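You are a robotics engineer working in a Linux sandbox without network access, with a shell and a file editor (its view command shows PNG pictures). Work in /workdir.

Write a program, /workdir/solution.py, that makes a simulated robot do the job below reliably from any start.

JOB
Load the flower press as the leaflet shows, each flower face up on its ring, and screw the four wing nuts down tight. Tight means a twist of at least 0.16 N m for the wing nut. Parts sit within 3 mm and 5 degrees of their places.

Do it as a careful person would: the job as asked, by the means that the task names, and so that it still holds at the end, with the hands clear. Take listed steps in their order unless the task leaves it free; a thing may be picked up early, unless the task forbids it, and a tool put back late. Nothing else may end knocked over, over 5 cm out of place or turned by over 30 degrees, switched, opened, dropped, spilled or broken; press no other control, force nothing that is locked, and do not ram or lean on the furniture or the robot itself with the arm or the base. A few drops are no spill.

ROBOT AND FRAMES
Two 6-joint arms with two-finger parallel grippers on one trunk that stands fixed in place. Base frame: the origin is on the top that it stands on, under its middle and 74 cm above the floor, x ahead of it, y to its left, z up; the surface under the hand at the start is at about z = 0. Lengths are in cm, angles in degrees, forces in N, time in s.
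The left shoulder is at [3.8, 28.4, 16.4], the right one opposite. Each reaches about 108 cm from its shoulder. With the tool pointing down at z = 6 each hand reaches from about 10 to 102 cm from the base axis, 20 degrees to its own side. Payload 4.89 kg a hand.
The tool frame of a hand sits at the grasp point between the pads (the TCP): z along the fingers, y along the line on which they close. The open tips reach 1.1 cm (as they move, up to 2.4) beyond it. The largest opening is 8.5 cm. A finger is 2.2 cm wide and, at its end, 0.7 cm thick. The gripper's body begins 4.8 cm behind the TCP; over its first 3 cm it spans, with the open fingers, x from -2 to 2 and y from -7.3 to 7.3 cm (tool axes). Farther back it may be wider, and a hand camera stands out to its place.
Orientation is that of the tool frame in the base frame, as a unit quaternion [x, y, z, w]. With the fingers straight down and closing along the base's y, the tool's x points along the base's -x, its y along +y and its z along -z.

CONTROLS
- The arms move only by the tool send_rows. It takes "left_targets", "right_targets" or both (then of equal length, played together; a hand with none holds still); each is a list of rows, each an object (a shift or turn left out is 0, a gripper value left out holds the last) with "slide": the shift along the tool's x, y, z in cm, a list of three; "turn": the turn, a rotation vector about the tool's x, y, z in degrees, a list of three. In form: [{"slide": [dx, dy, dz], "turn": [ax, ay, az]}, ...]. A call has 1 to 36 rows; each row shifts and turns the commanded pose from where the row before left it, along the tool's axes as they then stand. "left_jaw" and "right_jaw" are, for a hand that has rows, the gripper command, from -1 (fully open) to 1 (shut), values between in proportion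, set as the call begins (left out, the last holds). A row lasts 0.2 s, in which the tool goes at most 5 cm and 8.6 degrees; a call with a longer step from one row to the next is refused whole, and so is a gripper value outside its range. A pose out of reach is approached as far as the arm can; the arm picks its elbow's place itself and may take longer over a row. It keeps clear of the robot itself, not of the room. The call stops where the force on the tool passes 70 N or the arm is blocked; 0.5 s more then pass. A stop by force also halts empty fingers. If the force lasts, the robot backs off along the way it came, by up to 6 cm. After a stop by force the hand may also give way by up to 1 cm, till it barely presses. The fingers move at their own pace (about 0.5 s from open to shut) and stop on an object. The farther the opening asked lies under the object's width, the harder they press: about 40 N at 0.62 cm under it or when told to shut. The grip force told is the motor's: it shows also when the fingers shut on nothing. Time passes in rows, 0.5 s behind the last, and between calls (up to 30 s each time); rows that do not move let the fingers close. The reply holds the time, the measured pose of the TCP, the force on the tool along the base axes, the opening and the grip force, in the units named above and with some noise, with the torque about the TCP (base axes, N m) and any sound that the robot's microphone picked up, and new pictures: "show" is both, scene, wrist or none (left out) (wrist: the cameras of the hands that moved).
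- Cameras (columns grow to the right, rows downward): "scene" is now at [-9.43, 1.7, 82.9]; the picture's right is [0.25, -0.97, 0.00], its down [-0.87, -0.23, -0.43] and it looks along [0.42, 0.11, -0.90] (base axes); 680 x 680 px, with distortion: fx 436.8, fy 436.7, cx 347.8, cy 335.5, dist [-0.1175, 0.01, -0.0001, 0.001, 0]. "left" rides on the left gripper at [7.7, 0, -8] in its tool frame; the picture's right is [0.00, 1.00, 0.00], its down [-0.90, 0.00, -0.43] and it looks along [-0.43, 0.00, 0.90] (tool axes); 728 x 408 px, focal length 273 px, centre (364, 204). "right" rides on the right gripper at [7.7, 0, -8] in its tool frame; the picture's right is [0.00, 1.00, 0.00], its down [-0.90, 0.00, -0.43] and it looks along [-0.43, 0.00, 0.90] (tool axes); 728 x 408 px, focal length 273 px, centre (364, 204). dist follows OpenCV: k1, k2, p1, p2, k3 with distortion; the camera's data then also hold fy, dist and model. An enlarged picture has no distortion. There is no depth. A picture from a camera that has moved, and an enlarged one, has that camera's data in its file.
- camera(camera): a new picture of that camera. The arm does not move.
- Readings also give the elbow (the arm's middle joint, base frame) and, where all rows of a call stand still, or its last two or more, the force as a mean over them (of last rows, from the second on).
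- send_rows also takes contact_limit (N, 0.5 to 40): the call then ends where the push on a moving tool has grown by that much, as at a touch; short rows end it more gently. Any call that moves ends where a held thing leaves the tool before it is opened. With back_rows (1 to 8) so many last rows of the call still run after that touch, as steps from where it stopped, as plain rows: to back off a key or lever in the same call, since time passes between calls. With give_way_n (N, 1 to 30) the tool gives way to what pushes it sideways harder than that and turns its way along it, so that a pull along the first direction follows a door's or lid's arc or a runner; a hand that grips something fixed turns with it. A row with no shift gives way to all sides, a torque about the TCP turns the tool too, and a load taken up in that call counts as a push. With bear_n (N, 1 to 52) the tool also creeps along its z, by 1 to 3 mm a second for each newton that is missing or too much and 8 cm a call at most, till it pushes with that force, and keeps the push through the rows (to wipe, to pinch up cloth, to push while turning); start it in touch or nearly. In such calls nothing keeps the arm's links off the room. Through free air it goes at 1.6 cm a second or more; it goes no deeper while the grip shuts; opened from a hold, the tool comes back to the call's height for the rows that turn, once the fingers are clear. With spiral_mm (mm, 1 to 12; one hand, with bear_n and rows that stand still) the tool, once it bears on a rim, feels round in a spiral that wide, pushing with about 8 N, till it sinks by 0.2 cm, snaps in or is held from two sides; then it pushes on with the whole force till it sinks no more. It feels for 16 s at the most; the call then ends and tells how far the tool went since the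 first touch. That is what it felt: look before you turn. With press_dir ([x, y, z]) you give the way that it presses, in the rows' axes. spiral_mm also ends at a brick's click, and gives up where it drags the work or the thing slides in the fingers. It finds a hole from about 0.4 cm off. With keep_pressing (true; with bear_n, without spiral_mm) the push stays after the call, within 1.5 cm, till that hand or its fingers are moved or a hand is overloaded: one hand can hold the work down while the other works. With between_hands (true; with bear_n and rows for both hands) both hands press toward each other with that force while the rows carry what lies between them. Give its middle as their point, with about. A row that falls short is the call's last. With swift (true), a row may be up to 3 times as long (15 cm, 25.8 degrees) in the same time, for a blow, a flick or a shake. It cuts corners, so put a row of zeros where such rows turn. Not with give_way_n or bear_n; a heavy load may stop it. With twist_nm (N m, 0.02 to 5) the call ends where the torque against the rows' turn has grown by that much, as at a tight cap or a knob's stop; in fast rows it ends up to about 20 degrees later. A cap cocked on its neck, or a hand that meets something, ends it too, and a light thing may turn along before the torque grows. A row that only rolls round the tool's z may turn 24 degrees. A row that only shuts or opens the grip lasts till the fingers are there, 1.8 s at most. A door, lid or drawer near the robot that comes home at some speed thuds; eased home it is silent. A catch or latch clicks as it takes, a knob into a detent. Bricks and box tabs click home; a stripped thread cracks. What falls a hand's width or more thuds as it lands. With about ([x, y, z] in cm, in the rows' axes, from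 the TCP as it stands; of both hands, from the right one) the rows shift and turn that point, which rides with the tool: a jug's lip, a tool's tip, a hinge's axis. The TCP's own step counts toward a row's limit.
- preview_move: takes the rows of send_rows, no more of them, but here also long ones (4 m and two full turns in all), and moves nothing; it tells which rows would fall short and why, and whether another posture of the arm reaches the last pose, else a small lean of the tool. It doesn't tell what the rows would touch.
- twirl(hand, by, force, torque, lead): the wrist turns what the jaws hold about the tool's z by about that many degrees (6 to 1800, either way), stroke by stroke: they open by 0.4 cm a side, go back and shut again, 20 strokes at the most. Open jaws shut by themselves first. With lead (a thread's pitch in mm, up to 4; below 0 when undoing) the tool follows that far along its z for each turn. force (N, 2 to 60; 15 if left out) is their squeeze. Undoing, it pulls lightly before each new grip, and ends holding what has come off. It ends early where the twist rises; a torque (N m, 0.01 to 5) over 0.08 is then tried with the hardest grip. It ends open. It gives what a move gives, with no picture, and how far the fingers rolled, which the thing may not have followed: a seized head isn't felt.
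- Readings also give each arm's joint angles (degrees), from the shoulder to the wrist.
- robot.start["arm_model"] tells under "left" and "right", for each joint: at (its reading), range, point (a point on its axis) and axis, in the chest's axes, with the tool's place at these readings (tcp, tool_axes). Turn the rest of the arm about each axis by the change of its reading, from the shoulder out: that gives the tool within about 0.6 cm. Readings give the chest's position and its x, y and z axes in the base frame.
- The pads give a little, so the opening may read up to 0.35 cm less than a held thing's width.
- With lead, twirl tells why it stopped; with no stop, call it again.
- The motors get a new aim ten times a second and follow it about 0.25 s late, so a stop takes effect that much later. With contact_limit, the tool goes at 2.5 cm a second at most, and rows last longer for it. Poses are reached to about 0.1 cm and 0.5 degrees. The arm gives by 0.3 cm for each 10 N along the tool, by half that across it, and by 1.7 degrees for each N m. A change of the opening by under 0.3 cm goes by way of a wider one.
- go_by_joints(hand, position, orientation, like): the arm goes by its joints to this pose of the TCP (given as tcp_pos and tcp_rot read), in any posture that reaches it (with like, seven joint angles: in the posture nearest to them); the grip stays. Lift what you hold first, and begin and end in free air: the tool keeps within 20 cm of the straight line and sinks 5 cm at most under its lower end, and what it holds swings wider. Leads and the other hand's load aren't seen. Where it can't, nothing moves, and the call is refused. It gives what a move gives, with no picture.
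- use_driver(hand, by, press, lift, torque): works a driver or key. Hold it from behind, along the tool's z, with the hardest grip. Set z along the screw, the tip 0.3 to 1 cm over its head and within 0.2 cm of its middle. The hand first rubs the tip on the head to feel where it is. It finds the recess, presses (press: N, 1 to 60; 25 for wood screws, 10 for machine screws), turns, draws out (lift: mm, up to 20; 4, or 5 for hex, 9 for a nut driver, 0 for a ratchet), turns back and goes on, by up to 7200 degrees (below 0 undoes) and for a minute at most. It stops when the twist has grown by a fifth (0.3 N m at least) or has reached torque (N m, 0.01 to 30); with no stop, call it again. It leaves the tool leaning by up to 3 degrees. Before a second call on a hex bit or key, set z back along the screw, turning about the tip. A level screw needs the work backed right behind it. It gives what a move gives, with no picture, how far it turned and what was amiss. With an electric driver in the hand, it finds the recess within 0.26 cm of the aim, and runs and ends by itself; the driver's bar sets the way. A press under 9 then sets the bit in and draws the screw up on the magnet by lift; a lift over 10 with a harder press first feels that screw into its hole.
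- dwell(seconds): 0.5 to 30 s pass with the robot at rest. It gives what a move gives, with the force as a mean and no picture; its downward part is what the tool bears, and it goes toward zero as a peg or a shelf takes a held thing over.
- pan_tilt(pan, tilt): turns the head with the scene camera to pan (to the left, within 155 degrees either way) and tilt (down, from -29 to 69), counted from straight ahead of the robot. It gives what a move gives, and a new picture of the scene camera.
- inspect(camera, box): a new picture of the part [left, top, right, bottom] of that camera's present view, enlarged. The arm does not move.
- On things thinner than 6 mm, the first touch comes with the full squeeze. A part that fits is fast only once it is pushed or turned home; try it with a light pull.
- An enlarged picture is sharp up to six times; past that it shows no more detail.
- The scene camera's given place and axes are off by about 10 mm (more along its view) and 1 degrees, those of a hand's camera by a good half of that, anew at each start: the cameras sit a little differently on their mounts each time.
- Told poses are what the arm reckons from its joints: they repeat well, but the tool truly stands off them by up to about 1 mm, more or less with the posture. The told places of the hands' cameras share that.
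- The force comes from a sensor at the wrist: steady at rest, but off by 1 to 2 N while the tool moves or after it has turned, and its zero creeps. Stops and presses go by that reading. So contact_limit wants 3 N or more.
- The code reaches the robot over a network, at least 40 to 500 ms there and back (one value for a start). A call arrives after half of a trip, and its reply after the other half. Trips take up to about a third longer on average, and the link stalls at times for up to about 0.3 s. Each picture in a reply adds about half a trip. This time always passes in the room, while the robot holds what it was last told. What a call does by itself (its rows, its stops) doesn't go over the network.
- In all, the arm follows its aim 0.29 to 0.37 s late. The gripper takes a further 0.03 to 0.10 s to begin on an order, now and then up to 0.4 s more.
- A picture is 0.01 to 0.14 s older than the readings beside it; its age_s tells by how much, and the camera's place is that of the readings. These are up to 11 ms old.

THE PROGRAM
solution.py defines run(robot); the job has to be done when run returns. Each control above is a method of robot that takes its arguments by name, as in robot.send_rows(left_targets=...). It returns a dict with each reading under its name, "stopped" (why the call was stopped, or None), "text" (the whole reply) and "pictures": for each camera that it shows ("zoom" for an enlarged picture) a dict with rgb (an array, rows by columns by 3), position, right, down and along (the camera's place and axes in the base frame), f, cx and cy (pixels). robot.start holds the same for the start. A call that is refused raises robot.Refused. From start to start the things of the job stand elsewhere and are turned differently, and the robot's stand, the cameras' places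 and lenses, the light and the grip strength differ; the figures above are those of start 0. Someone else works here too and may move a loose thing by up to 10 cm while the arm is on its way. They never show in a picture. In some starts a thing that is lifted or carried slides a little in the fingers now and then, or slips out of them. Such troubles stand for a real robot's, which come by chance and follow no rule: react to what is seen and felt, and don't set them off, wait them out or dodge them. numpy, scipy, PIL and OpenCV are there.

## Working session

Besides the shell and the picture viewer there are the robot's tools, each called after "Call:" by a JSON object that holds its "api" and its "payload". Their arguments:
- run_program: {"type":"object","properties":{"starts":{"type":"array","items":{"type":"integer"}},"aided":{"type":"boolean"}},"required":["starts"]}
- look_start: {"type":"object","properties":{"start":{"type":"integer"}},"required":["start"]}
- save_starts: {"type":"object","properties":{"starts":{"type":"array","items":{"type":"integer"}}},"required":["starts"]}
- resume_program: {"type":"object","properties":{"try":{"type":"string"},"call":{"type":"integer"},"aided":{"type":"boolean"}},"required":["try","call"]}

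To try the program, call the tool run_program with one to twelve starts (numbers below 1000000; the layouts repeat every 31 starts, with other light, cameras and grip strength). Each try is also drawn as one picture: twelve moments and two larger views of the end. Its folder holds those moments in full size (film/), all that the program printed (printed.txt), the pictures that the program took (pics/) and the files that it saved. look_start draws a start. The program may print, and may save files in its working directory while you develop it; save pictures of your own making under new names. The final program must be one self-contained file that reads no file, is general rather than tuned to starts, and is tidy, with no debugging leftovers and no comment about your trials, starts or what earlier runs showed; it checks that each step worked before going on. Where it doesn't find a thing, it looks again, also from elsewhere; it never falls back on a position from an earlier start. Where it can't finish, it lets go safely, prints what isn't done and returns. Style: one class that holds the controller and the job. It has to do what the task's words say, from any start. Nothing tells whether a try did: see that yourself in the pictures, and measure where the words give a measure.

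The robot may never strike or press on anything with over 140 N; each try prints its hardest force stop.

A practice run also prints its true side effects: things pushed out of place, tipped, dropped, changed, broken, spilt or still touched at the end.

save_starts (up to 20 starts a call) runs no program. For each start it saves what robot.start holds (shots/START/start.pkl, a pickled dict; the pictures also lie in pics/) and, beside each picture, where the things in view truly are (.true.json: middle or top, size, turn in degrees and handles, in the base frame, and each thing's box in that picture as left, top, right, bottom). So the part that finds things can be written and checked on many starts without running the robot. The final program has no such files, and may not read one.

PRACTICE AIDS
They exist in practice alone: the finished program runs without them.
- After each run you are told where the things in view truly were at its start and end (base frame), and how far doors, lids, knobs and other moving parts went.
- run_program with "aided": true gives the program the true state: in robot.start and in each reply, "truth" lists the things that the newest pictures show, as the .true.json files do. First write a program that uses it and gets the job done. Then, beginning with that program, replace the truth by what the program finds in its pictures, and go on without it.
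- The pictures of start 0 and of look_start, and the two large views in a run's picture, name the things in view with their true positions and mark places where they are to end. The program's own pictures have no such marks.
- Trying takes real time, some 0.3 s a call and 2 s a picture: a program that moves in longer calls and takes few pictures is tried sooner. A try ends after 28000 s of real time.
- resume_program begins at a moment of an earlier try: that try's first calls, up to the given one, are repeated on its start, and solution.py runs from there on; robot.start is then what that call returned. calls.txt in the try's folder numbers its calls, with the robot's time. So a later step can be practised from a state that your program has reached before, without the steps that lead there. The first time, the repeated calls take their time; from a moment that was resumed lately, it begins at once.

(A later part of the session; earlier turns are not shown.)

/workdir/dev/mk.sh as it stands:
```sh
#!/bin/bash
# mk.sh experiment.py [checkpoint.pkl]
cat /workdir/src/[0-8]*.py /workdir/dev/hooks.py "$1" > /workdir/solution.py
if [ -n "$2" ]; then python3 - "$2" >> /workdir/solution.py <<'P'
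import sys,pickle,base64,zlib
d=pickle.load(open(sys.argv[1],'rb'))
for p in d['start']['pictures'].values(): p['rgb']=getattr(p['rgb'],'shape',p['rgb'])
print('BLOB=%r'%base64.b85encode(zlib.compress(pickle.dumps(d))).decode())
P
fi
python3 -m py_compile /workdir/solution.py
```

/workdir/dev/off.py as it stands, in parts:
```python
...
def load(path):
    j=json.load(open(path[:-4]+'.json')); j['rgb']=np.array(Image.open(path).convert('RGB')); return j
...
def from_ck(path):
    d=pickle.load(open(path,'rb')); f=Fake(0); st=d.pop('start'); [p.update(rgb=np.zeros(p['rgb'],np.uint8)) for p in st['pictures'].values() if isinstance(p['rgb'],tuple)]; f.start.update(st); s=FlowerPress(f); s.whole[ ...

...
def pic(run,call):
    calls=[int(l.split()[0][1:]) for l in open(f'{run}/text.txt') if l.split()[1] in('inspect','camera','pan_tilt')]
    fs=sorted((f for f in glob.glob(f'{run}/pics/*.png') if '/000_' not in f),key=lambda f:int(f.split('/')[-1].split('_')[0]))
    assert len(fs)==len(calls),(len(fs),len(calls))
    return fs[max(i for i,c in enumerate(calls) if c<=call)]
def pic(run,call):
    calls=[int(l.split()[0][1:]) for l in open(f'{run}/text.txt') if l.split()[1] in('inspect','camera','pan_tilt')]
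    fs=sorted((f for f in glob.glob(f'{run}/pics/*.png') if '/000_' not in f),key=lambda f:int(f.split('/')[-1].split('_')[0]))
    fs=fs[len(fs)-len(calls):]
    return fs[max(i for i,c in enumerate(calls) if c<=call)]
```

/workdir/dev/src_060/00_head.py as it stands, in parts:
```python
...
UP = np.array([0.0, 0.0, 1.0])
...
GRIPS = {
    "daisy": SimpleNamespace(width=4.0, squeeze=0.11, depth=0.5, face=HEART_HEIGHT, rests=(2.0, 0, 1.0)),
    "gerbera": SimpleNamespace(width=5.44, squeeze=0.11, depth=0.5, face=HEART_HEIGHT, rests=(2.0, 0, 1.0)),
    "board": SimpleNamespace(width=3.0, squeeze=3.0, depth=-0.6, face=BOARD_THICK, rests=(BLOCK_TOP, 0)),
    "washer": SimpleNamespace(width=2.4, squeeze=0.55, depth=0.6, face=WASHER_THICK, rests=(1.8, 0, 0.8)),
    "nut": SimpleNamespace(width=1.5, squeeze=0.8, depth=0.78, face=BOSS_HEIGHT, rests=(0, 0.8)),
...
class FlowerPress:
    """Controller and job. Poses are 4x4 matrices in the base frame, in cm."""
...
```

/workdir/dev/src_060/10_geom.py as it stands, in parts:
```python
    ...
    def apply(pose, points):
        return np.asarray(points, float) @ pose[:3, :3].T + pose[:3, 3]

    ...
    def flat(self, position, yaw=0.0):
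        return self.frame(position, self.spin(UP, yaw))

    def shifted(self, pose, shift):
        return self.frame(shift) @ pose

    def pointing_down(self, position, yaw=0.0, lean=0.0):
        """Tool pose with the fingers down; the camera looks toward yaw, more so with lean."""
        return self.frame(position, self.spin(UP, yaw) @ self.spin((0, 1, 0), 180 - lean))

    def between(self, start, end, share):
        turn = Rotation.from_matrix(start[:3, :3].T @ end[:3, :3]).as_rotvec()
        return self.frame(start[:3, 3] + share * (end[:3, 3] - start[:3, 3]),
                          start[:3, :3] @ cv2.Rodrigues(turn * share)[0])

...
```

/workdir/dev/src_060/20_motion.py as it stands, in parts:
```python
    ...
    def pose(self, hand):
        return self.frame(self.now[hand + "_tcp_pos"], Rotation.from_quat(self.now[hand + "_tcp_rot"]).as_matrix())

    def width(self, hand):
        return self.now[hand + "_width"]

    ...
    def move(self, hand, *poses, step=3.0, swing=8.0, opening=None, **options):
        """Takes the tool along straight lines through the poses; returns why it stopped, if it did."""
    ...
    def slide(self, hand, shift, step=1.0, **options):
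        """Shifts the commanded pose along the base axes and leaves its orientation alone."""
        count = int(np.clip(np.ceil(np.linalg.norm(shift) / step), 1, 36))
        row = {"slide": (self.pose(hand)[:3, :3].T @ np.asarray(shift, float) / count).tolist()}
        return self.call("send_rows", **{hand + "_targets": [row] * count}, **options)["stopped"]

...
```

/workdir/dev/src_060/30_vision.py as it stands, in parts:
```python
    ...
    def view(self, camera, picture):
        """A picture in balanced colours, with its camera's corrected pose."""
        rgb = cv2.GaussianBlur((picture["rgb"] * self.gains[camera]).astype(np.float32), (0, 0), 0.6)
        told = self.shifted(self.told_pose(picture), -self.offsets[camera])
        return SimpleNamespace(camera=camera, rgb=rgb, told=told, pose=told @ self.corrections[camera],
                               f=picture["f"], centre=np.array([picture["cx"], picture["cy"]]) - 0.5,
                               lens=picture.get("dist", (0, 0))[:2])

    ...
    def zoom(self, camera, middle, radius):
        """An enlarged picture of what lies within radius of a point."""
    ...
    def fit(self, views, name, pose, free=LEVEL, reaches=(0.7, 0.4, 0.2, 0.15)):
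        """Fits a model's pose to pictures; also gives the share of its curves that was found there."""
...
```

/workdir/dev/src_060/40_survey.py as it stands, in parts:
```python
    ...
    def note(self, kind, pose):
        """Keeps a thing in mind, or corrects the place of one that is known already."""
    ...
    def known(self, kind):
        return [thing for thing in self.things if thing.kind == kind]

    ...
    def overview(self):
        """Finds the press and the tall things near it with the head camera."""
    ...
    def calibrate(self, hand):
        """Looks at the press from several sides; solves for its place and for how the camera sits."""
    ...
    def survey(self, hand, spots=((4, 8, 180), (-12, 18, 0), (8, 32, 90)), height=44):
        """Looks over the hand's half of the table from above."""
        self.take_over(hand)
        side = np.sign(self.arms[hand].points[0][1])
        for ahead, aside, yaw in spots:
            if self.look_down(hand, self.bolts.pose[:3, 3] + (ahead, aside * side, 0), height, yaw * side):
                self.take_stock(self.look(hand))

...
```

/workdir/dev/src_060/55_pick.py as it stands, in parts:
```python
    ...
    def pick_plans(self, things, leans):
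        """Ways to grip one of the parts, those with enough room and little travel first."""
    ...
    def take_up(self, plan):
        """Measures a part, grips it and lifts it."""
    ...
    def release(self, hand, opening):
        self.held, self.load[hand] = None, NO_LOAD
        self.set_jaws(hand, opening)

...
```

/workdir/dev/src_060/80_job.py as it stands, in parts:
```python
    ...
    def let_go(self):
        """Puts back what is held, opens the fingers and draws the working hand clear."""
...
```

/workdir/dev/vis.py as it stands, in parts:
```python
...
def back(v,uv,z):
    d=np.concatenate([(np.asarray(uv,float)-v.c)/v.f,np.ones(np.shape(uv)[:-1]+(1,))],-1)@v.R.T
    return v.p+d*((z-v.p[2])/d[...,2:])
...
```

```bash
cd /workdir; cat > dev/o13.py <<'P'
exec(open('/workdir/dev/off.py').read())
def held_fit(run,call,ck,hand,guess,free,kind='washer'):
    s=from_ck(glob.glob(f'runs/{run}/ck_{ck}_*')[0])
    v=s.view(hand,load(pic('runs/'+run,call)))
    tool=v.told@np.linalg.inv(s.mounts[hand])
    exp=s.flat(s.apply(tool,guess))
    p,sh=s.fit([v],kind,exp,[0,1],(0.45,0.3,0.2,0.2))
    q,sh2=s.fit([v],kind,p,free,(0.3,0.2,0.15,0.1))
    n=tool[:3,:3].T@q[:3,2]
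    print(run,call,'level',round(sh,2),s.apply(np.linalg.inv(tool),p[:3,3]),'free',round(sh2,2),s.apply(np.linalg.inv(tool),q[:3,3]),np.degrees(np.arcsin(n[:2])))
for free in ([0,1,2,3,4],[0,1,3,4]):
  for c in (399,405,429,435,458,464,490,496,504,513,522,546): held_fit('060_start36',c,'s7','right',(0,0.05,1.75),free)
  for c in (394,400,424,430,543): held_fit('060_start42',c,'s7','right',(0,0.0,1.75),free)
P
python3 dev/o13.py
```

```text
060_start36 399 level 0.88 [-0.04  0.06  1.75] free 0.81 [-0.07  0.05  1.79] [ 0.39 -1.67]
060_start36 405 level 0.93 [-0.11  0.05  1.75] free 0.88 [-0.05  0.05  1.67] [-0.81 -2.62]
060_start36 429 level 0.96 [0.04 0.06 1.75] free 0.93 [-0.03  0.05  1.84] [ 0.17 -1.69]
060_start36 435 level 0.9 [0.04 0.05 1.75] free 0.9 [-0.04  0.05  1.85] [ 0.3 -1.4]
060_start36 458 level 0.92 [0.02 0.05 1.75] free 0.9 [-0.02  0.05  1.8 ] [ 0.03 -3.47]
060_start36 464 level 0.56 [-0.21  0.06  1.75] free 0.68 [0.02 0.02 1.53] [  0.15 -12.67]
060_start36 490 level 0.92 [0.   0.05 1.75] free 0.9 [0.01 0.05 1.74] [ 0.32 -3.46]
060_start36 496 level 0.86 [0.   0.05 1.75] free 0.86 [0.03 0.05 1.72] [ 0.09 -3.28]
060_start36 504 level 0.89 [0.   0.05 1.75] free 0.86 [0.03 0.05 1.73] [ 0.18 -3.36]
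060_start36 513 level 0.89 [0.01 0.05 1.75] free 0.86 [0.03 0.05 1.72] [ 0.17 -3.32]
060_start36 522 level 0.9 [-0.    0.05  1.75] free 0.88 [0.02 0.05 1.73] [ 0.3  -2.81]
060_start36 546 level 0.93 [-0.02  0.06  1.75] free 0.89 [0.02 0.05 1.71] [ 0.93 -1.85]
060_start42 394 level 0.83 [-0.04 -0.01  1.75] free 0.81 [-0.02 -0.01  1.72] [0.85 2.48]
060_start42 400 level 0.93 [-0.04 -0.01  1.75] free 0.89 [-0.   -0.01  1.7 ] [0.28 2.44]
060_start42 424 level 0.89 [-0.05 -0.01  1.75] free 0.86 [-0.02 -0.01  1.71] [0.03 3.17]
060_start42 430 level 0.9 [-0.05 -0.01  1.75] free 0.86 [-0.02 -0.01  1.7 ] [-0.01  3.15]
060_start42 543 level 0.92 [-0.04 -0.    1.75] free 0.89 [-0.01 -0.01  1.7 ] [0.35 4.39]
060_start36 399 level 0.88 [-0.04  0.06  1.75] free 0.81 [-0.04  0.05  1.75] [-0.05 -1.69]
060_start36 405 level 0.93 [-0.11  0.05  1.75] free 0.89 [-0.11  0.05  1.75] [-0.1 -2.6]
060_start36 429 level 0.96 [0.04 0.06 1.75] free 0.89 [0.04 0.05 1.75] [-0.7 -1.6]
060_start36 435 level 0.9 [0.04 0.05 1.75] free 0.89 [0.04 0.05 1.75] [-0.59 -1.47]
060_start36 458 level 0.92 [0.02 0.05 1.75] free 0.89 [0.02 0.05 1.75] [-0.41 -3.46]
060_start36 464 level 0.56 [-0.21  0.06  1.75] free 0.64 [-0.17  0.04  1.75] [  1.31 -11.74]
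060_start36 490 level 0.92 [0.   0.05 1.75] free 0.9 [0.01 0.05 1.75] [ 0.38 -3.46]
060_start36 496 level 0.86 [0.   0.05 1.75] free 0.88 [0.01 0.05 1.75] [ 0.35 -3.28]
060_start36 504 level 0.89 [0.   0.05 1.75] free 0.86 [0.01 0.05 1.75] [ 0.4  -3.36]
060_start36 513 level 0.89 [0.01 0.05 1.75] free 0.88 [0.01 0.05 1.75] [ 0.4  -3.31]
060_start36 522 level 0.9 [-0.    0.05  1.75] free 0.89 [-0.    0.05  1.75] [ 0.53 -2.79]
060_start36 546 level 0.93 [-0.02  0.06  1.75] free 0.9 [-0.01  0.05  1.75] [ 1.36 -1.84]
060_start42 394 level 0.83 [-0.04 -0.01  1.75] free 0.82 [-0.04 -0.01  1.75] [1.19 2.5 ]
060_start42 400 level 0.93 [-0.04 -0.01  1.75] free 0.92 [-0.04 -0.01  1.75] [0.8  2.42]
060_start42 424 level 0.89 [-0.05 -0.01  1.75] free 0.9 [-0.05 -0.01  1.75] [0.4 3.2]
060_start42 430 level 0.9 [-0.05 -0.01  1.75] free 0.89 [-0.05 -0.01  1.75] [0.43 3.12]
060_start42 543 level 0.92 [-0.04 -0.    1.75] free 0.9 [-0.04 -0.01  1.75] [0.79 4.39]
```

```bash
cd /workdir; cat > dev/o14.py <<'P'
exec(open('/workdir/dev/off.py').read())
import re,sys
for run in sorted(glob.glob('runs/060_*')+glob.glob('runs/058_*')):
    ck=glob.glob(f'{run}/ck_s7_*')
    if not ck: continue
    s=from_ck(ck[0]); s.__dict__.setdefault('offsets',{c:np.zeros(3) for c in('left','right','scene')})
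    line=''
    for l in open(run+'/log.txt'):
        m=re.search(r'pick (\w+) (\w+) \[[^\]]*\] \w+ \S+ (\S+)',l)
        if m: kind,hand,lean=m[1],m[2],m[3]; n=0
        m=re.search(r'gripped.* w (\S+) (\S+)',l)
        if m and kind=='washer' and lean=='0': line+=f' | {hand[0]} {m[2]}N'
        m=re.search(r'#(\d+)\] in hand washer',l)
        if m and lean=='0' and n<2:
            n+=1
            v=s.view(hand,load(pic(run,int(m[1])))); tool=v.told@np.linalg.inv(s.mounts[hand])
            p,sh=s.fit([v],'washer',s.flat(s.apply(tool,(0,0,1.75))),[0,1],(0.45,0.3,0.2,0.2))
            q,sh2=s.fit([v],'washer',p,[0,1,2,3,4],(0.3,0.2,0.15,0.1))
            t=np.degrees(np.arcsin((tool[:3,:3].T@q[:3,2])[:2]))
            line+=f' {t[1]:.1f}/{s.apply(np.linalg.inv(tool),q[:3,3])[2]:.2f}'
    print(run[5:],line)
P
python3 dev/o14.py
```

```text
058_start107  | r 14.0N -3.5/1.76 -3.4/1.78 | r 13.2N -2.2/1.70 -2.1/1.69 | r 13.7N 2.0/1.79 2.0/1.78 | r 13.7N -2.5/1.76 -2.4/1.76
058_start34  | r 14.7N 1.2/1.69 1.3/1.68 | r 14.5N 3.9/1.70 4.0/1.68 | r 14.7N 3.0/1.73 3.0/1.73 | l 15.1N 4.3/1.63 4.2/1.63
058_start35  | r 11.9N 1.4/1.79 1.4/1.81 | r 11.4N 2.8/1.68 2.7/1.68 | r 12.3N -0.6/1.80 -0.5/1.80 | r 12.7N -1.5/1.79 -1.3/1.78
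058_start40  | r 14.3N 1.3/1.79 1.2/1.82 | r 16.5N -0.1/1.72 -0.2/1.71 | r 14.5N 2.0/1.71 1.9/1.70 | l 14.0N 2.7/1.73 3.6/1.63
058_start41  | r 16.6N 2.6/1.68 2.6/1.68 | r 16.7N 0.0/1.86 0.0/1.87 | r 17.0N 3.2/1.63 3.1/1.64 | l 17.3N -2.4/1.74 -5.2/1.65
058_start42  | r 20.2N -1.1/1.71 -1.1/1.69 | r 20.8N -3.0/1.79 -3.1/1.77 | r 23.3N 2.3/1.64 2.2/1.65 | r 23.2N 1.2/1.69 1.3/1.72
058_start44  | r 21.1N 1.3/1.71 1.3/1.72 | r 21.6N 3.7/1.71 3.6/1.66 | l 21.5N -1.7/1.76 -1.7/1.77 | l 21.1N -4.0/1.72 -4.1/1.74
058_start63  | r 16.4N 0.3/1.82 0.4/1.83 | r 18.5N 3.4/1.67 3.6/1.67 | r 18.3N 2.2/1.65 2.4/1.72 | r 18.0N 2.9/1.73 3.0/1.78
058_start64  | r 17.4N 3.4/1.76 3.7/1.70 | r 16.8N -0.6/1.89 -0.8/1.87 | r 17.3N 3.5/1.79 3.6/1.77 | l 16.7N -1.3/1.81 -1.2/1.82
058_start73  | r 19.0N -1.0/1.75 -1.1/1.76 | r 18.8N 4.2/1.67 4.2/1.69 | r 18.7N 2.9/1.73 2.7/1.74 | r 19.3N 4.9/1.61 4.9/1.63
058_start93  | r 13.4N -1.3/1.79 -1.5/1.79 | r 16.2N 1.2/1.76 1.4/1.71 | r 13.7N -5.4/1.70 -5.5/1.72 | r 16.4N -3.5/1.70 -3.4/1.72
060_start104  | r 11.4N 1.6/1.82 1.6/1.80 | r 11.0N 1.3/1.86 1.2/1.84 | r 11.8N -1.0/1.69 -1.0/1.69 | r 11.2N -0.2/1.78 -0.3/1.76
060_start135  | r 22.2N -0.1/1.78 -0.1/1.78 | r 22.4N 2.9/1.75 2.9/1.77 | r 22.2N -1.5/1.84 -1.6/1.85 | r 22.6N 3.0/1.73 3.1/1.75
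060_start36  | r 23.5N -1.7/1.79 -2.6/1.67 | r 20.2N -1.7/1.84 -1.4/1.85 | r 23.1N -3.5/1.80 -12.7/1.53 | r 20.5N -3.5/1.74 -3.3/1.72 | r 20.7N -2.3/1.77 -2.3/1.77 | r 20.1N -3.3/1.80 -3.2/1.79 | r 1.5N | r 0.1N | r 0.1N | l 0.2N
060_start42  | r 20.9N 2.5/1.72 2.4/1.70 | r 23.0N 3.2/1.71 3.2/1.70 | r 23.0N -1.1/1.76 -1.1/1.76 | r 20.4N 4.4/1.70
060_start65  | r 19.5N -0.1/1.74 -0.1/1.72 | r 20.8N 1.8/1.68 1.8/1.66 | r 20.7N 1.3/1.77 1.9/1.65 | l 19.0N 1.4/1.57 1.4/1.62
060_start67  | r 12.2N -1.2/1.84 -1.4/1.82 | r 12.5N 2.6/1.76 2.4/1.77 | r 12.3N -1.4/1.79 -1.4/1.78 | r 11.8N -1.1/1.72 -1.1/1.71
060_start71  | r 15.8N 1.6/1.72 1.6/1.77 | r 18.2N -1.1/1.69 -1.0/1.68 | r 18.0N -2.6/1.72 -2.6/1.71 | l 15.2N -1.2/1.76 -1.3/1.76
060_start72  | r 13.5N 2.7/1.72 2.6/1.73 | r 14.1N 2.4/1.80 2.5/1.82 | r 13.7N -2.2/1.76 -2.3/1.76 | l 14.1N -1.2/1.83 -1.2/1.83
060_start75  | r 12.2N 0.2/1.75 0.2/1.74 | r 12.1N -0.8/1.84 -0.9/1.82 | l 12.2N 1.8/1.73 1.8/1.69 | l 12.3N 2.7/1.76 2.6/1.75
060_start94  | r 19.8N -3.4/1.76 -3.1/1.73 | r 19.5N 1.7/1.71 1.9/1.76 | r 19.2N -3.1/1.65 -3.1/1.62 | r 19.3N 1.5/1.85 1.5/1.87
```

```bash
cd /workdir; cat > dev/e74.py <<'P'

def tilt(s,hand):
    v=s.zoom(hand,(s.pose(hand)@s.held.pose)[:3,3],2.4); tool=v.told@np.linalg.inv(s.mounts[hand])
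    p,sh=s.fit([v],'washer',s.flat(s.apply(tool,s.held.pose[:3,3])),[0,1],(0.45,0.3,0.2,0.2))
    q,sh2=s.fit([v],'washer',p,[0,1,2,3,4],(0.3,0.2,0.15,0.1))
    t=np.degrees(np.arcsin((tool[:3,:3].T@q[:3,2])[:2])); c=s.apply(np.linalg.inv(tool),q[:3,3])
    return f'{t[0]:.0f},{t[1]:.1f}/{c[2]:.2f}'+('?' if sh2<0.6 else '')
def run(robot):
    s=FlowerPress(robot); s.overview(); s.calibrate('right'); s.survey('right'); s.press['left']=s.press['right']
    for a,b in combinations(s.known('washer'),2):
        x,y,_=b.pose[:3,3]-a.pose[:3,3]
        if abs(np.hypot(x,y)-5)<0.4: s.rail=np.degrees(np.arctan2(y,x))
    s.arms0=s.arms
    GRIPS['washer'].depth=0.85
    for k in range(15):
      try:
        GRIPS['washer'].squeeze=(0.14,0.28,0.55)[k%3]
        ws=sorted((w for w in s.known('washer') if w.pose[2,3]>1.5),key=lambda w:-w.pose[0,3])
        plan=[p for p in s.pick_plans(ws[:1],(0,)) if p.hand=='right'][0]; hand='right'
        s.take_up(plan); line=f"sq {GRIPS['washer'].squeeze} {s.now[hand+'_finger_force']}N w {s.width(hand)}: "+tilt(s,hand)
        home=s.pose(hand); held=s.held
        for j in range(2):
            for goal in (s.pointing_down((*s.bolts.pose[:2,3],19),40),s.shifted(home,UP)):
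                s.move(hand,s.between(s.shifted(home,6*UP),goal,0.2),goal,step=4.5,swing=8.4)
                line+='  '+tilt(s,hand)
                if s.now[hand+'_finger_force']<0.5: line+=' LOST'; break
            if 'LOST' in line: break
        print(line)
        if 'LOST' in line: s.release(hand,3.2); continue
        s.move(hand,*held.back[:2],step=1); s.move(hand,held.back[2],step=0.3,contact_limit=4)
        s.note('washer',s.flat((*(s.pose(hand)@held.pose)[:2,3],2.0))); s.release(hand,3.2); s.slide(hand,5*UP,step=2)
      except (RuntimeError,IndexError) as e:
        print('ERR',e); s.let_go()
P
dev/mk.sh dev/e74.py
```

```text
(no output)
```

Call:
{"api": "run_program", "payload": {"starts": [36,42,41,40]}}

```text
start 36: the program ran to its end; ended at 485 s after 441 calls; force stops 0; side effects: none; picture: runs/065_start36/film.png
truly, at the start (base frame, cm): blotter pad middle [15.4, 21.7, 2.9], turned -102.0 degrees; blotter pad middle [25.7, 46.0, 2.9], turned -118.0 degrees; blotter pad middle [53.2, 28.7, 2.9], turned -83.0 degrees; daisy head middle [46.0, 13.8, 2.3], turned -90.0 degrees; daisy head middle [46.0, 6.6, 2.3], turned -90.0 degrees; daisy head middle [46.0, -0.6, 2.3], turned -90.0 degrees; daisy head middle [46.0, -7.8, 2.3], turned -90.0 degrees; gerbera head middle [46.0, -15.8, 2.3], turned -90.0 degrees; press top board middle [32.3, -13.5, 4.6], turned -101.0 degrees; washer middle [28.7, -31.7, 1.9], turned -93.0 degrees; washer middle [33.7, -32.0, 1.9], turned -93.0 degrees; washer middle [38.7, -32.2, 1.9], turned -93.0 degrees; washer middle [43.7, -32.4, 1.9], turned -93.0 degrees; wing nut middle [42.4, -38.4, 1.8], turned -129.0 degrees; wing nut middle [18.8, 0.4, 1.0], turned 38.0 degrees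; wing nut middle [11.3, -17.4, 1.0], turned -125.0 degrees
truly, at the end (base frame, cm): blotter pad middle [15.4, 21.7, 2.9], turned -102.0 degrees; blotter pad middle [25.7, 46.0, 2.9], turned -118.0 degrees; blotter pad middle [53.2, 28.7, 2.9], turned -83.0 degrees; daisy head middle [46.0, 13.8, 2.3], turned -90.0 degrees; daisy head middle [46.0, 6.6, 2.3], turned -90.0 degrees; daisy head middle [46.0, -0.6, 2.3], turned -90.0 degrees; daisy head middle [46.0, -7.8, 2.3], turned -90.0 degrees; gerbera head middle [46.0, -15.8, 2.3], turned -90.0 degrees; press top board middle [32.3, -13.5, 4.6], turned -101.0 degrees; washer middle [28.7, -31.6, 1.9], turned -92.0 degrees; washer middle [33.7, -31.8, 1.9], turned -92.0 degrees; washer middle [38.7, -31.9, 1.9], turned -92.0 degrees; washer middle [43.8, -31.7, 1.9], turned -95.0 degrees; wing nut middle [42.5, -38.0, 1.8], turned -128.0 degrees; wing nut middle [18.8, 0.4, 1.0], turned 38.0 degrees; wing nut middle [11.3, -17.4, 1.0], turned -125.0 degrees
sq 0.14 2.6N w 2.41: -0,-2.1/1.55  -0,-2.1/1.54  -0,-2.1/1.56  -0,-2.1/1.54  -0,-2.1/1.56
sq 0.28 9.3N w 2.41: 0,-4.9/1.60  -0,-5.0/1.57  0,-4.9/1.59  -0,-5.1/1.57  0,-5.0/1.60
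sq 0.55 22.3N w 2.41: 0,-5.0/1.39  0,-5.4/1.41  0,-5.0/1.39  0,-5.2/1.42  0,-5.1/1.40
sq 0.14 3.9N w 2.41: 0,-1.6/1.56  0,-1.6/1.56  0,-1.6/1.55  0,-1.6/1.55  0,-1.6/1.56
sq 0.28 10.2N w 2.41: 0,-4.4/1.59  -0,-4.5/1.57  -0,-4.4/1.58  -0,-4.6/1.57  0,-4.5/1.59
sq 0.55 20.0N w 2.38: -0,0.3/1.56  0,0.1/1.59  -0,0.2/1.55  0,0.2/1.59  -0,0.3/1.56
sq 0.14 3.0N w 2.41: -0,-0.9/1.62  -0,-1.0/1.61  -0,-0.9/1.62  -0,-1.0/1.62  -0,-0.9/1.62
sq 0.28 9.8N w 2.41: 0,-1.3/1.62  0,-1.4/1.62  0,-1.3/1.62  0,-1.4/1.61  0,-1.4/1.62
sq 0.55 20.7N w 2.41: 1,-2.8/1.62  1,-3.0/1.62  1,-2.9/1.61  1,-3.0/1.62  1,-2.8/1.63
sq 0.14 2.5N w 2.41: -0,0.2/1.55  -0,0.1/1.57  -0,0.2/1.55  -0,0.1/1.56  -0,0.2/1.55
sq 0.28 9.7N w 2.38: -0,-0.4/1.60  -0,-0.5/1.59  -0,-0.4/1.60  -0,-0.5/1.60  -0,-0.4/1.60
sq 0.55 21.1N w 2.41: 1,-3.1/1.51  1,-3.3/1.50  1,-3.1/1.50  1,-3.2/1.50  1,-3.2/1.51
sq 0.14 3.1N w 2.41: -0,-1.3/1.64  -0,-1.5/1.65  -0,-1.3/1.63  -0,-1.4/1.64  -0,-1.4/1.64
sq 0.28 10.4N w 2.38: 1,1.6/1.59  0,1.5/1.57  0,1.7/1.59  0,1.5/1.56  0,1.7/1.59
sq 0.55 20.1N w 2.41: -1,-3.2/1.53  -1,-3.4/1.54  -1,-3.3/1.54  -1,-3.4/1.53  -1,-3.3/1.53

start 42: the program ran to its end; ended at 477 s after 428 calls; force stops 0; side effects: none; picture: runs/065_start42/film.png
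truly, at the start (base frame, cm): blotter pad middle [24.1, -1.5, 2.9], turned -59.0 degrees; blotter pad middle [15.8, 19.8, 2.9], turned -102.0 degrees; blotter pad middle [46.9, 8.6, 2.9], turned -61.0 degrees; daisy head middle [46.2, -7.4, 2.3], turned -89.0 degrees; daisy head middle [46.3, -14.6, 2.3], turned -89.0 degrees; daisy head middle [46.4, -21.8, 2.3], turned -89.0 degrees; daisy head middle [46.5, -29.0, 2.3], turned -89.0 degrees; gerbera head middle [46.5, -37.0, 2.3], turned -89.0 degrees; press top board middle [30.4, -35.5, 4.6], turned -94.0 degrees; washer middle [25.8, -55.8, 1.9], turned -91.0 degrees; washer middle [30.8, -55.9, 1.9], turned -91.0 degrees; washer middle [35.8, -56.0, 1.9], turned -91.0 degrees; washer middle [40.8, -56.1, 1.9], turned -91.0 degrees; wing nut middle [17.0, -29.2, 1.0], turned -36.0 degrees; wing nut middle [20.7, -48.6, 1.0], turned 29.0 degrees; wing nut middle [43.2, -48.6, 1.0], turned -83.0 degrees
truly, at the end (base frame, cm): blotter pad middle [24.1, -1.5, 2.9], turned -59.0 degrees; blotter pad middle [15.8, 19.8, 2.9], turned -102.0 degrees; blotter pad middle [46.9, 8.6, 2.9], turned -61.0 degrees; daisy head middle [46.2, -7.4, 2.3], turned -89.0 degrees; daisy head middle [46.3, -14.6, 2.3], turned -89.0 degrees; daisy head middle [46.4, -21.8, 2.3], turned -89.0 degrees; daisy head middle [46.5, -29.0, 2.3], turned -89.0 degrees; gerbera head middle [46.5, -37.0, 2.3], turned -89.0 degrees; press top board middle [30.4, -35.5, 4.6], turned -94.0 degrees; washer middle [25.8, -55.8, 1.9], turned -91.0 degrees; washer middle [30.9, -55.9, 1.9], turned -65.0 degrees; washer middle [36.0, -56.1, 1.9], turned -110.0 degrees; washer middle [40.9, -56.3, 1.9], turned -73.0 degrees; wing nut middle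 [17.0, -29.2, 1.0], turned -36.0 degrees; wing nut middle [20.7, -48.6, 1.0], turned 29.0 degrees; wing nut middle [43.2, -48.6, 1.0], turned -83.0 degrees
sq 0.14 3.4N w 2.35: 1,0.9/1.49  1,0.8/1.48  1,0.9/1.48  1,0.8/1.48  1,0.8/1.49
sq 0.28 9.9N w 2.4: 1,0.5/1.60  1,0.5/1.60  1,0.5/1.60  1,0.5/1.60  1,0.5/1.60
sq 0.55 19.8N w 2.35: 1,-2.1/1.34  1,-2.2/1.33  -0,-3.0/1.27  -0,-3.0/1.26  -1,-3.0/1.27
ERR the washer did not come along
sq 0.28 10.0N w 2.35: 1,1.8/1.46  1,1.7/1.47  1,1.9/1.46  0,1.7/1.46  1,1.9/1.47
sq 0.55 20.4N w 2.4: 1,2.2/1.49  1,2.1/1.47  2,2.6/1.51  -0,2.9/1.41  0,3.2/1.39
sq 0.14 2.1N w 2.31: 1,0.7/1.47  1,0.6/1.49  1,0.6/1.46  1,0.6/1.48  2,1.0/1.49
sq 0.28 5.7N w 2.31: 1,0.8/1.54  1,0.7/1.53  1,0.9/1.54  1,0.7/1.53  1,0.9/1.55
sq 0.55 20.5N w 2.31: 1,2.3/1.47  1,2.2/1.48  1,2.5/1.48  0,2.1/1.47  2,2.6/1.51
sq 0.14 2.3N w 2.31: 0,0.2/1.45  0,0.0/1.45  0,0.1/1.45  0,-0.1/1.46  1,0.5/1.47
sq 0.28 5.4N w 2.31: 1,5.1/1.41  -0,4.8/1.42  0,5.1/1.42  -0,4.9/1.42  0,5.3/1.41
sq 0.55 20.2N w 2.29: 1,-2.2/1.52  1,-2.5/1.54  2,-2.1/1.58  1,-2.6/1.52  2,-2.0/1.59
ERR the washer did not come along
sq 0.28 9.5N w 2.4: 0,2.2/1.45  0,2.0/1.45  1,2.3/1.46  0,2.0/1.45  2,3.1/1.40
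sq 0.55 23.7N w 2.35: 1,-2.2/1.46  0,-2.3/1.44  2,-2.1/1.49  -1,-2.4/1.41  -1,-2.3/1.42

start 41: the program ran to its end; ended at 513 s after 432 calls; force stops 0; side effects: none; picture: runs/065_start41/film.png
truly, at the start (base frame, cm): blotter pad middle [23.9, 25.0, 2.9], turned -91.0 degrees; blotter pad middle [28.3, 43.6, 2.9], turned -105.0 degrees; blotter pad middle [49.8, 28.7, 2.9], turned -89.0 degrees; daisy head middle [42.4, 12.0, 2.3], turned -88.0 degrees; daisy head middle [42.6, 4.8, 2.3], turned -88.0 degrees; daisy head middle [42.8, -2.4, 2.3], turned -88.0 degrees; daisy head middle [43.0, -9.6, 2.3], turned -88.0 degrees; gerbera head middle [43.2, -17.6, 2.3], turned -88.0 degrees; press top board middle [21.7, -19.2, 4.6], turned -88.0 degrees; washer middle [25.0, -32.2, 1.9], turned -90.0 degrees; washer middle [30.0, -32.2, 1.9], turned -90.0 degrees; washer middle [35.0, -32.2, 1.9], turned -90.0 degrees; washer middle [40.0, -32.2, 1.9], turned -90.0 degrees; wing nut middle [35.7, -16.0, 1.0], turned 98.0 degrees; wing nut middle [20.8, -5.9, 1.0], turned 68.0 degrees; wing nut middle [47.1, -42.0, 1.0], turned 31.0 degrees
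truly, at the end (base frame, cm): blotter pad middle [23.9, 25.0, 2.9], turned -91.0 degrees; blotter pad middle [28.3, 43.6, 2.9], turned -105.0 degrees; blotter pad middle [49.8, 28.7, 2.9], turned -89.0 degrees; daisy head middle [42.4, 12.0, 2.3], turned -88.0 degrees; daisy head middle [42.6, 4.8, 2.3], turned -88.0 degrees; daisy head middle [42.8, -2.4, 2.3], turned -88.0 degrees; daisy head middle [43.0, -9.6, 2.3], turned -88.0 degrees; gerbera head middle [43.2, -17.6, 2.3], turned -88.0 degrees; press top board middle [21.7, -19.2, 4.6], turned -88.0 degrees; washer middle [25.0, -32.2, 1.9], turned -90.0 degrees; washer middle [30.0, -32.2, 1.9], turned -90.0 degrees; washer middle [35.0, -32.1, 1.9], turned -84.0 degrees; washer middle [40.1, -32.0, 1.9], turned -108.0 degrees; wing nut middle [35.7, -16.0, 1.0], turned 98.0 degrees; wing nut middle [20.8, -5.9, 1.0], turned 68.0 degrees; wing nut middle [47.1, -42.0, 1.0], turned 31.0 degrees
sq 0.14 2.3N w 2.39: -0,0.5/1.54  0,0.4/1.56  0,0.5/1.55  0,0.4/1.57  -0,0.5/1.54
sq 0.28 6.3N w 2.39: 0,-3.2/1.49  0,-3.4/1.46  0,-3.2/1.48  0,-2.9/1.45  0,-3.1/1.48
sq 0.55 15.5N w 2.39: 1,-1.7/1.58  1,-1.8/1.57  1,-2.4/1.50  2,-2.3/1.53  1,-2.3/1.50
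sq 0.14 2.2N w 2.37: 0,-0.3/1.47  1,-0.6/1.50  1,-0.4/1.47  1,-0.4/1.51  0,-0.4/1.47
sq 0.28 5.8N w 2.37: 0,-0.8/1.47  1,-1.0/1.50  0,-0.9/1.47  1,-1.0/1.49  0,-0.8/1.47
sq 0.55 16.7N w 2.31: 0,-0.3/1.50  1,-0.5/1.53  0,-0.3/1.49  1,-0.5/1.52  0,-0.3/1.49
sq 0.14 2.3N w 2.31: 0,-0.6/1.46  1,-0.5/1.49  0,-0.6/1.46  1,-0.7/1.50  0,-0.6/1.46
sq 0.28 5.5N w 2.31: 0,-3.6/1.31  1,-3.4/1.35  0,-3.6/1.32  1,-3.3/1.33  0,-3.6/1.33
sq 0.55 13.5N w 2.31: -0,-0.6/1.46  1,-0.6/1.51  -0,-0.6/1.46  1,-0.7/1.52  -0,-0.7/1.44
sq 0.14 1.8N w 2.31: 0,-0.2/1.55  2,0.1/1.59  0,-0.2/1.55  1,-0.2/1.58  0,-0.2/1.55
sq 0.28 6.2N w 2.29: 0,0.6/1.46  1,0.6/1.49  0,0.7/1.45  2,0.5/1.53  0,0.7/1.45
sq 0.55 12.6N w 2.29: 0,-0.7/1.52  1,-0.8/1.59  0,-0.7/1.52  3,-0.0/1.33  -0,-0.6/1.16
ERR the washer did not come along
sq 0.28 7.8N w 2.39: 1,-1.4/1.49  1,-1.3/1.45  0,-1.6/1.44  1,-1.6/1.46  1,-2.0/1.45
sq 0.55 15.7N w 2.37: 1,-2.4/1.49  1,-2.3/1.49  2,-2.4/1.50  1,-2.2/1.48  1,-2.5/1.50

start 40: the program ran to its end; ended at 632 s after 425 calls; force stops 0; side effects: none; picture: runs/065_start40/film.png
truly, at the start (base frame, cm): blotter pad middle [22.6, 27.9, 2.9], turned -83.0 degrees; blotter pad middle [21.5, 50.7, 2.9], turned -73.0 degrees; blotter pad middle [44.1, 36.6, 2.9], turned -58.0 degrees; daisy head middle [44.5, 21.2, 2.3], turned -90.0 degrees; daisy head middle [44.4, 14.0, 2.3], turned -90.0 degrees; daisy head middle [44.4, 6.8, 2.3], turned -90.0 degrees; daisy head middle [44.4, -0.4, 2.3], turned -90.0 degrees; gerbera head middle [44.4, -8.4, 2.3], turned -90.0 degrees; press top board middle [20.6, -11.6, 4.6], turned -72.0 degrees; washer middle [25.4, -28.1, 1.9], turned -92.0 degrees; washer middle [30.4, -28.3, 1.9], turned -92.0 degrees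; washer middle [35.4, -28.5, 1.9], turned -92.0 degrees; washer middle [40.3, -28.7, 1.9], turned -92.0 degrees; wing nut middle [46.8, -37.0, 1.0], turned 167.0 degrees; wing nut middle [34.4, -6.0, 1.0], turned -166.0 degrees; wing nut middle [38.7, -19.4, 1.0], turned -21.0 degrees
truly, at the end (base frame, cm): blotter pad middle [22.6, 27.9, 2.9], turned -83.0 degrees; blotter pad middle [21.5, 50.7, 2.9], turned -73.0 degrees; blotter pad middle [44.1, 36.6, 2.9], turned -58.0 degrees; daisy head middle [44.5, 21.2, 2.3], turned -90.0 degrees; daisy head middle [44.4, 14.0, 2.3], turned -90.0 degrees; daisy head middle [44.4, 6.8, 2.3], turned -90.0 degrees; daisy head middle [44.4, -0.4, 2.3], turned -90.0 degrees; gerbera head middle [44.4, -8.4, 2.3], turned -90.0 degrees; press top board middle [20.6, -11.6, 4.6], turned -72.0 degrees; washer middle [25.4, -28.1, 1.9], turned -92.0 degrees; washer middle [30.4, -28.5, 1.9], turned -101.0 degrees; washer middle [35.5, -28.8, 1.9], turned -75.0 degrees; washer middle [40.3, -28.6, 1.9], turned -110.0 degrees; wing nut middle [34.4, -6.0, 1.0], turned -166.0 degrees; wing nut middle [38.7, -19.4, 1.0], turned -21.0 degrees; wing nut middle [43.9, -20.8, 1.0], turned -88.0 degrees
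sq 0.14 1.9N w 2.42: 1,-2.2/1.49  1,-2.2/1.49  1,-2.3/1.49  1,-2.4/1.49  1,-2.3/1.49
sq 0.28 7.7N w 2.42: -0,1.1/1.51  -1,1.5/1.43  -1,1.6/1.41  -0,1.4/1.46  -1,1.5/1.41
sq 0.55 14.6N w 2.3: -0,-0.0/1.47  0,-0.4/1.52  -0,-0.1/1.45  0,-0.2/1.51  -0,0.0/1.45
ERR the washer did not come along
sq 0.28 7.4N w 2.38: 2,0.9/1.52  0,1.1/1.49  1,1.1/1.49  0,1.1/1.49  0,1.1/1.48
sq 0.55 14.7N w 2.42: 1,2.4/1.47  0,2.4/1.44  1,2.1/1.44  1,2.1/1.46  0,2.5/1.43
sq 0.14 1.7N w 2.42: 1,1.4/1.49  0,1.5/1.48  1,1.5/1.48  0,1.6/1.47  0,1.5/1.48
sq 0.28 6.3N w 2.38: 1,-1.6/1.49  0,-1.3/1.45  0,-1.2/1.45  0,-1.2/1.45  1,-1.7/1.47
sq 0.55 14.4N w 2.38: 1,-0.8/1.51  0,-1.0/1.42  -0,-1.1/1.35  0,-0.9/1.41  -0,-1.6/1.31
sq 0.14 1.2N w 2.3: 1,2.0/1.42  1,1.9/1.43  1,2.0/1.40  0,2.0/1.40  1,2.1/1.41
sq 0.28 4.4N w 2.3: 1,1.5/1.42  1,1.8/1.42  1,1.9/1.39  1,1.9/1.42  1,1.9/1.40
sq 0.55 12.2N w 2.26: 0,1.5/1.25  -0,2.4/1.31  -0,1.9/1.22  0,2.4/1.21  -1,1.4/1.06
sq 0.14 0.1N w 2.3: -8,0.1/1.60?  -2,-5.6/1.37? LOST
sq 0.28 7.0N w 2.42: 0,4.1/1.47  0,4.1/1.49  -1,5.4/1.44  -1,5.1/1.41  -1,5.4/1.44
sq 0.55 14.2N w 2.38: 0,0.8/1.43  1,0.5/1.47  0,0.7/1.43  1,0.7/1.46  0,0.9/1.43
```

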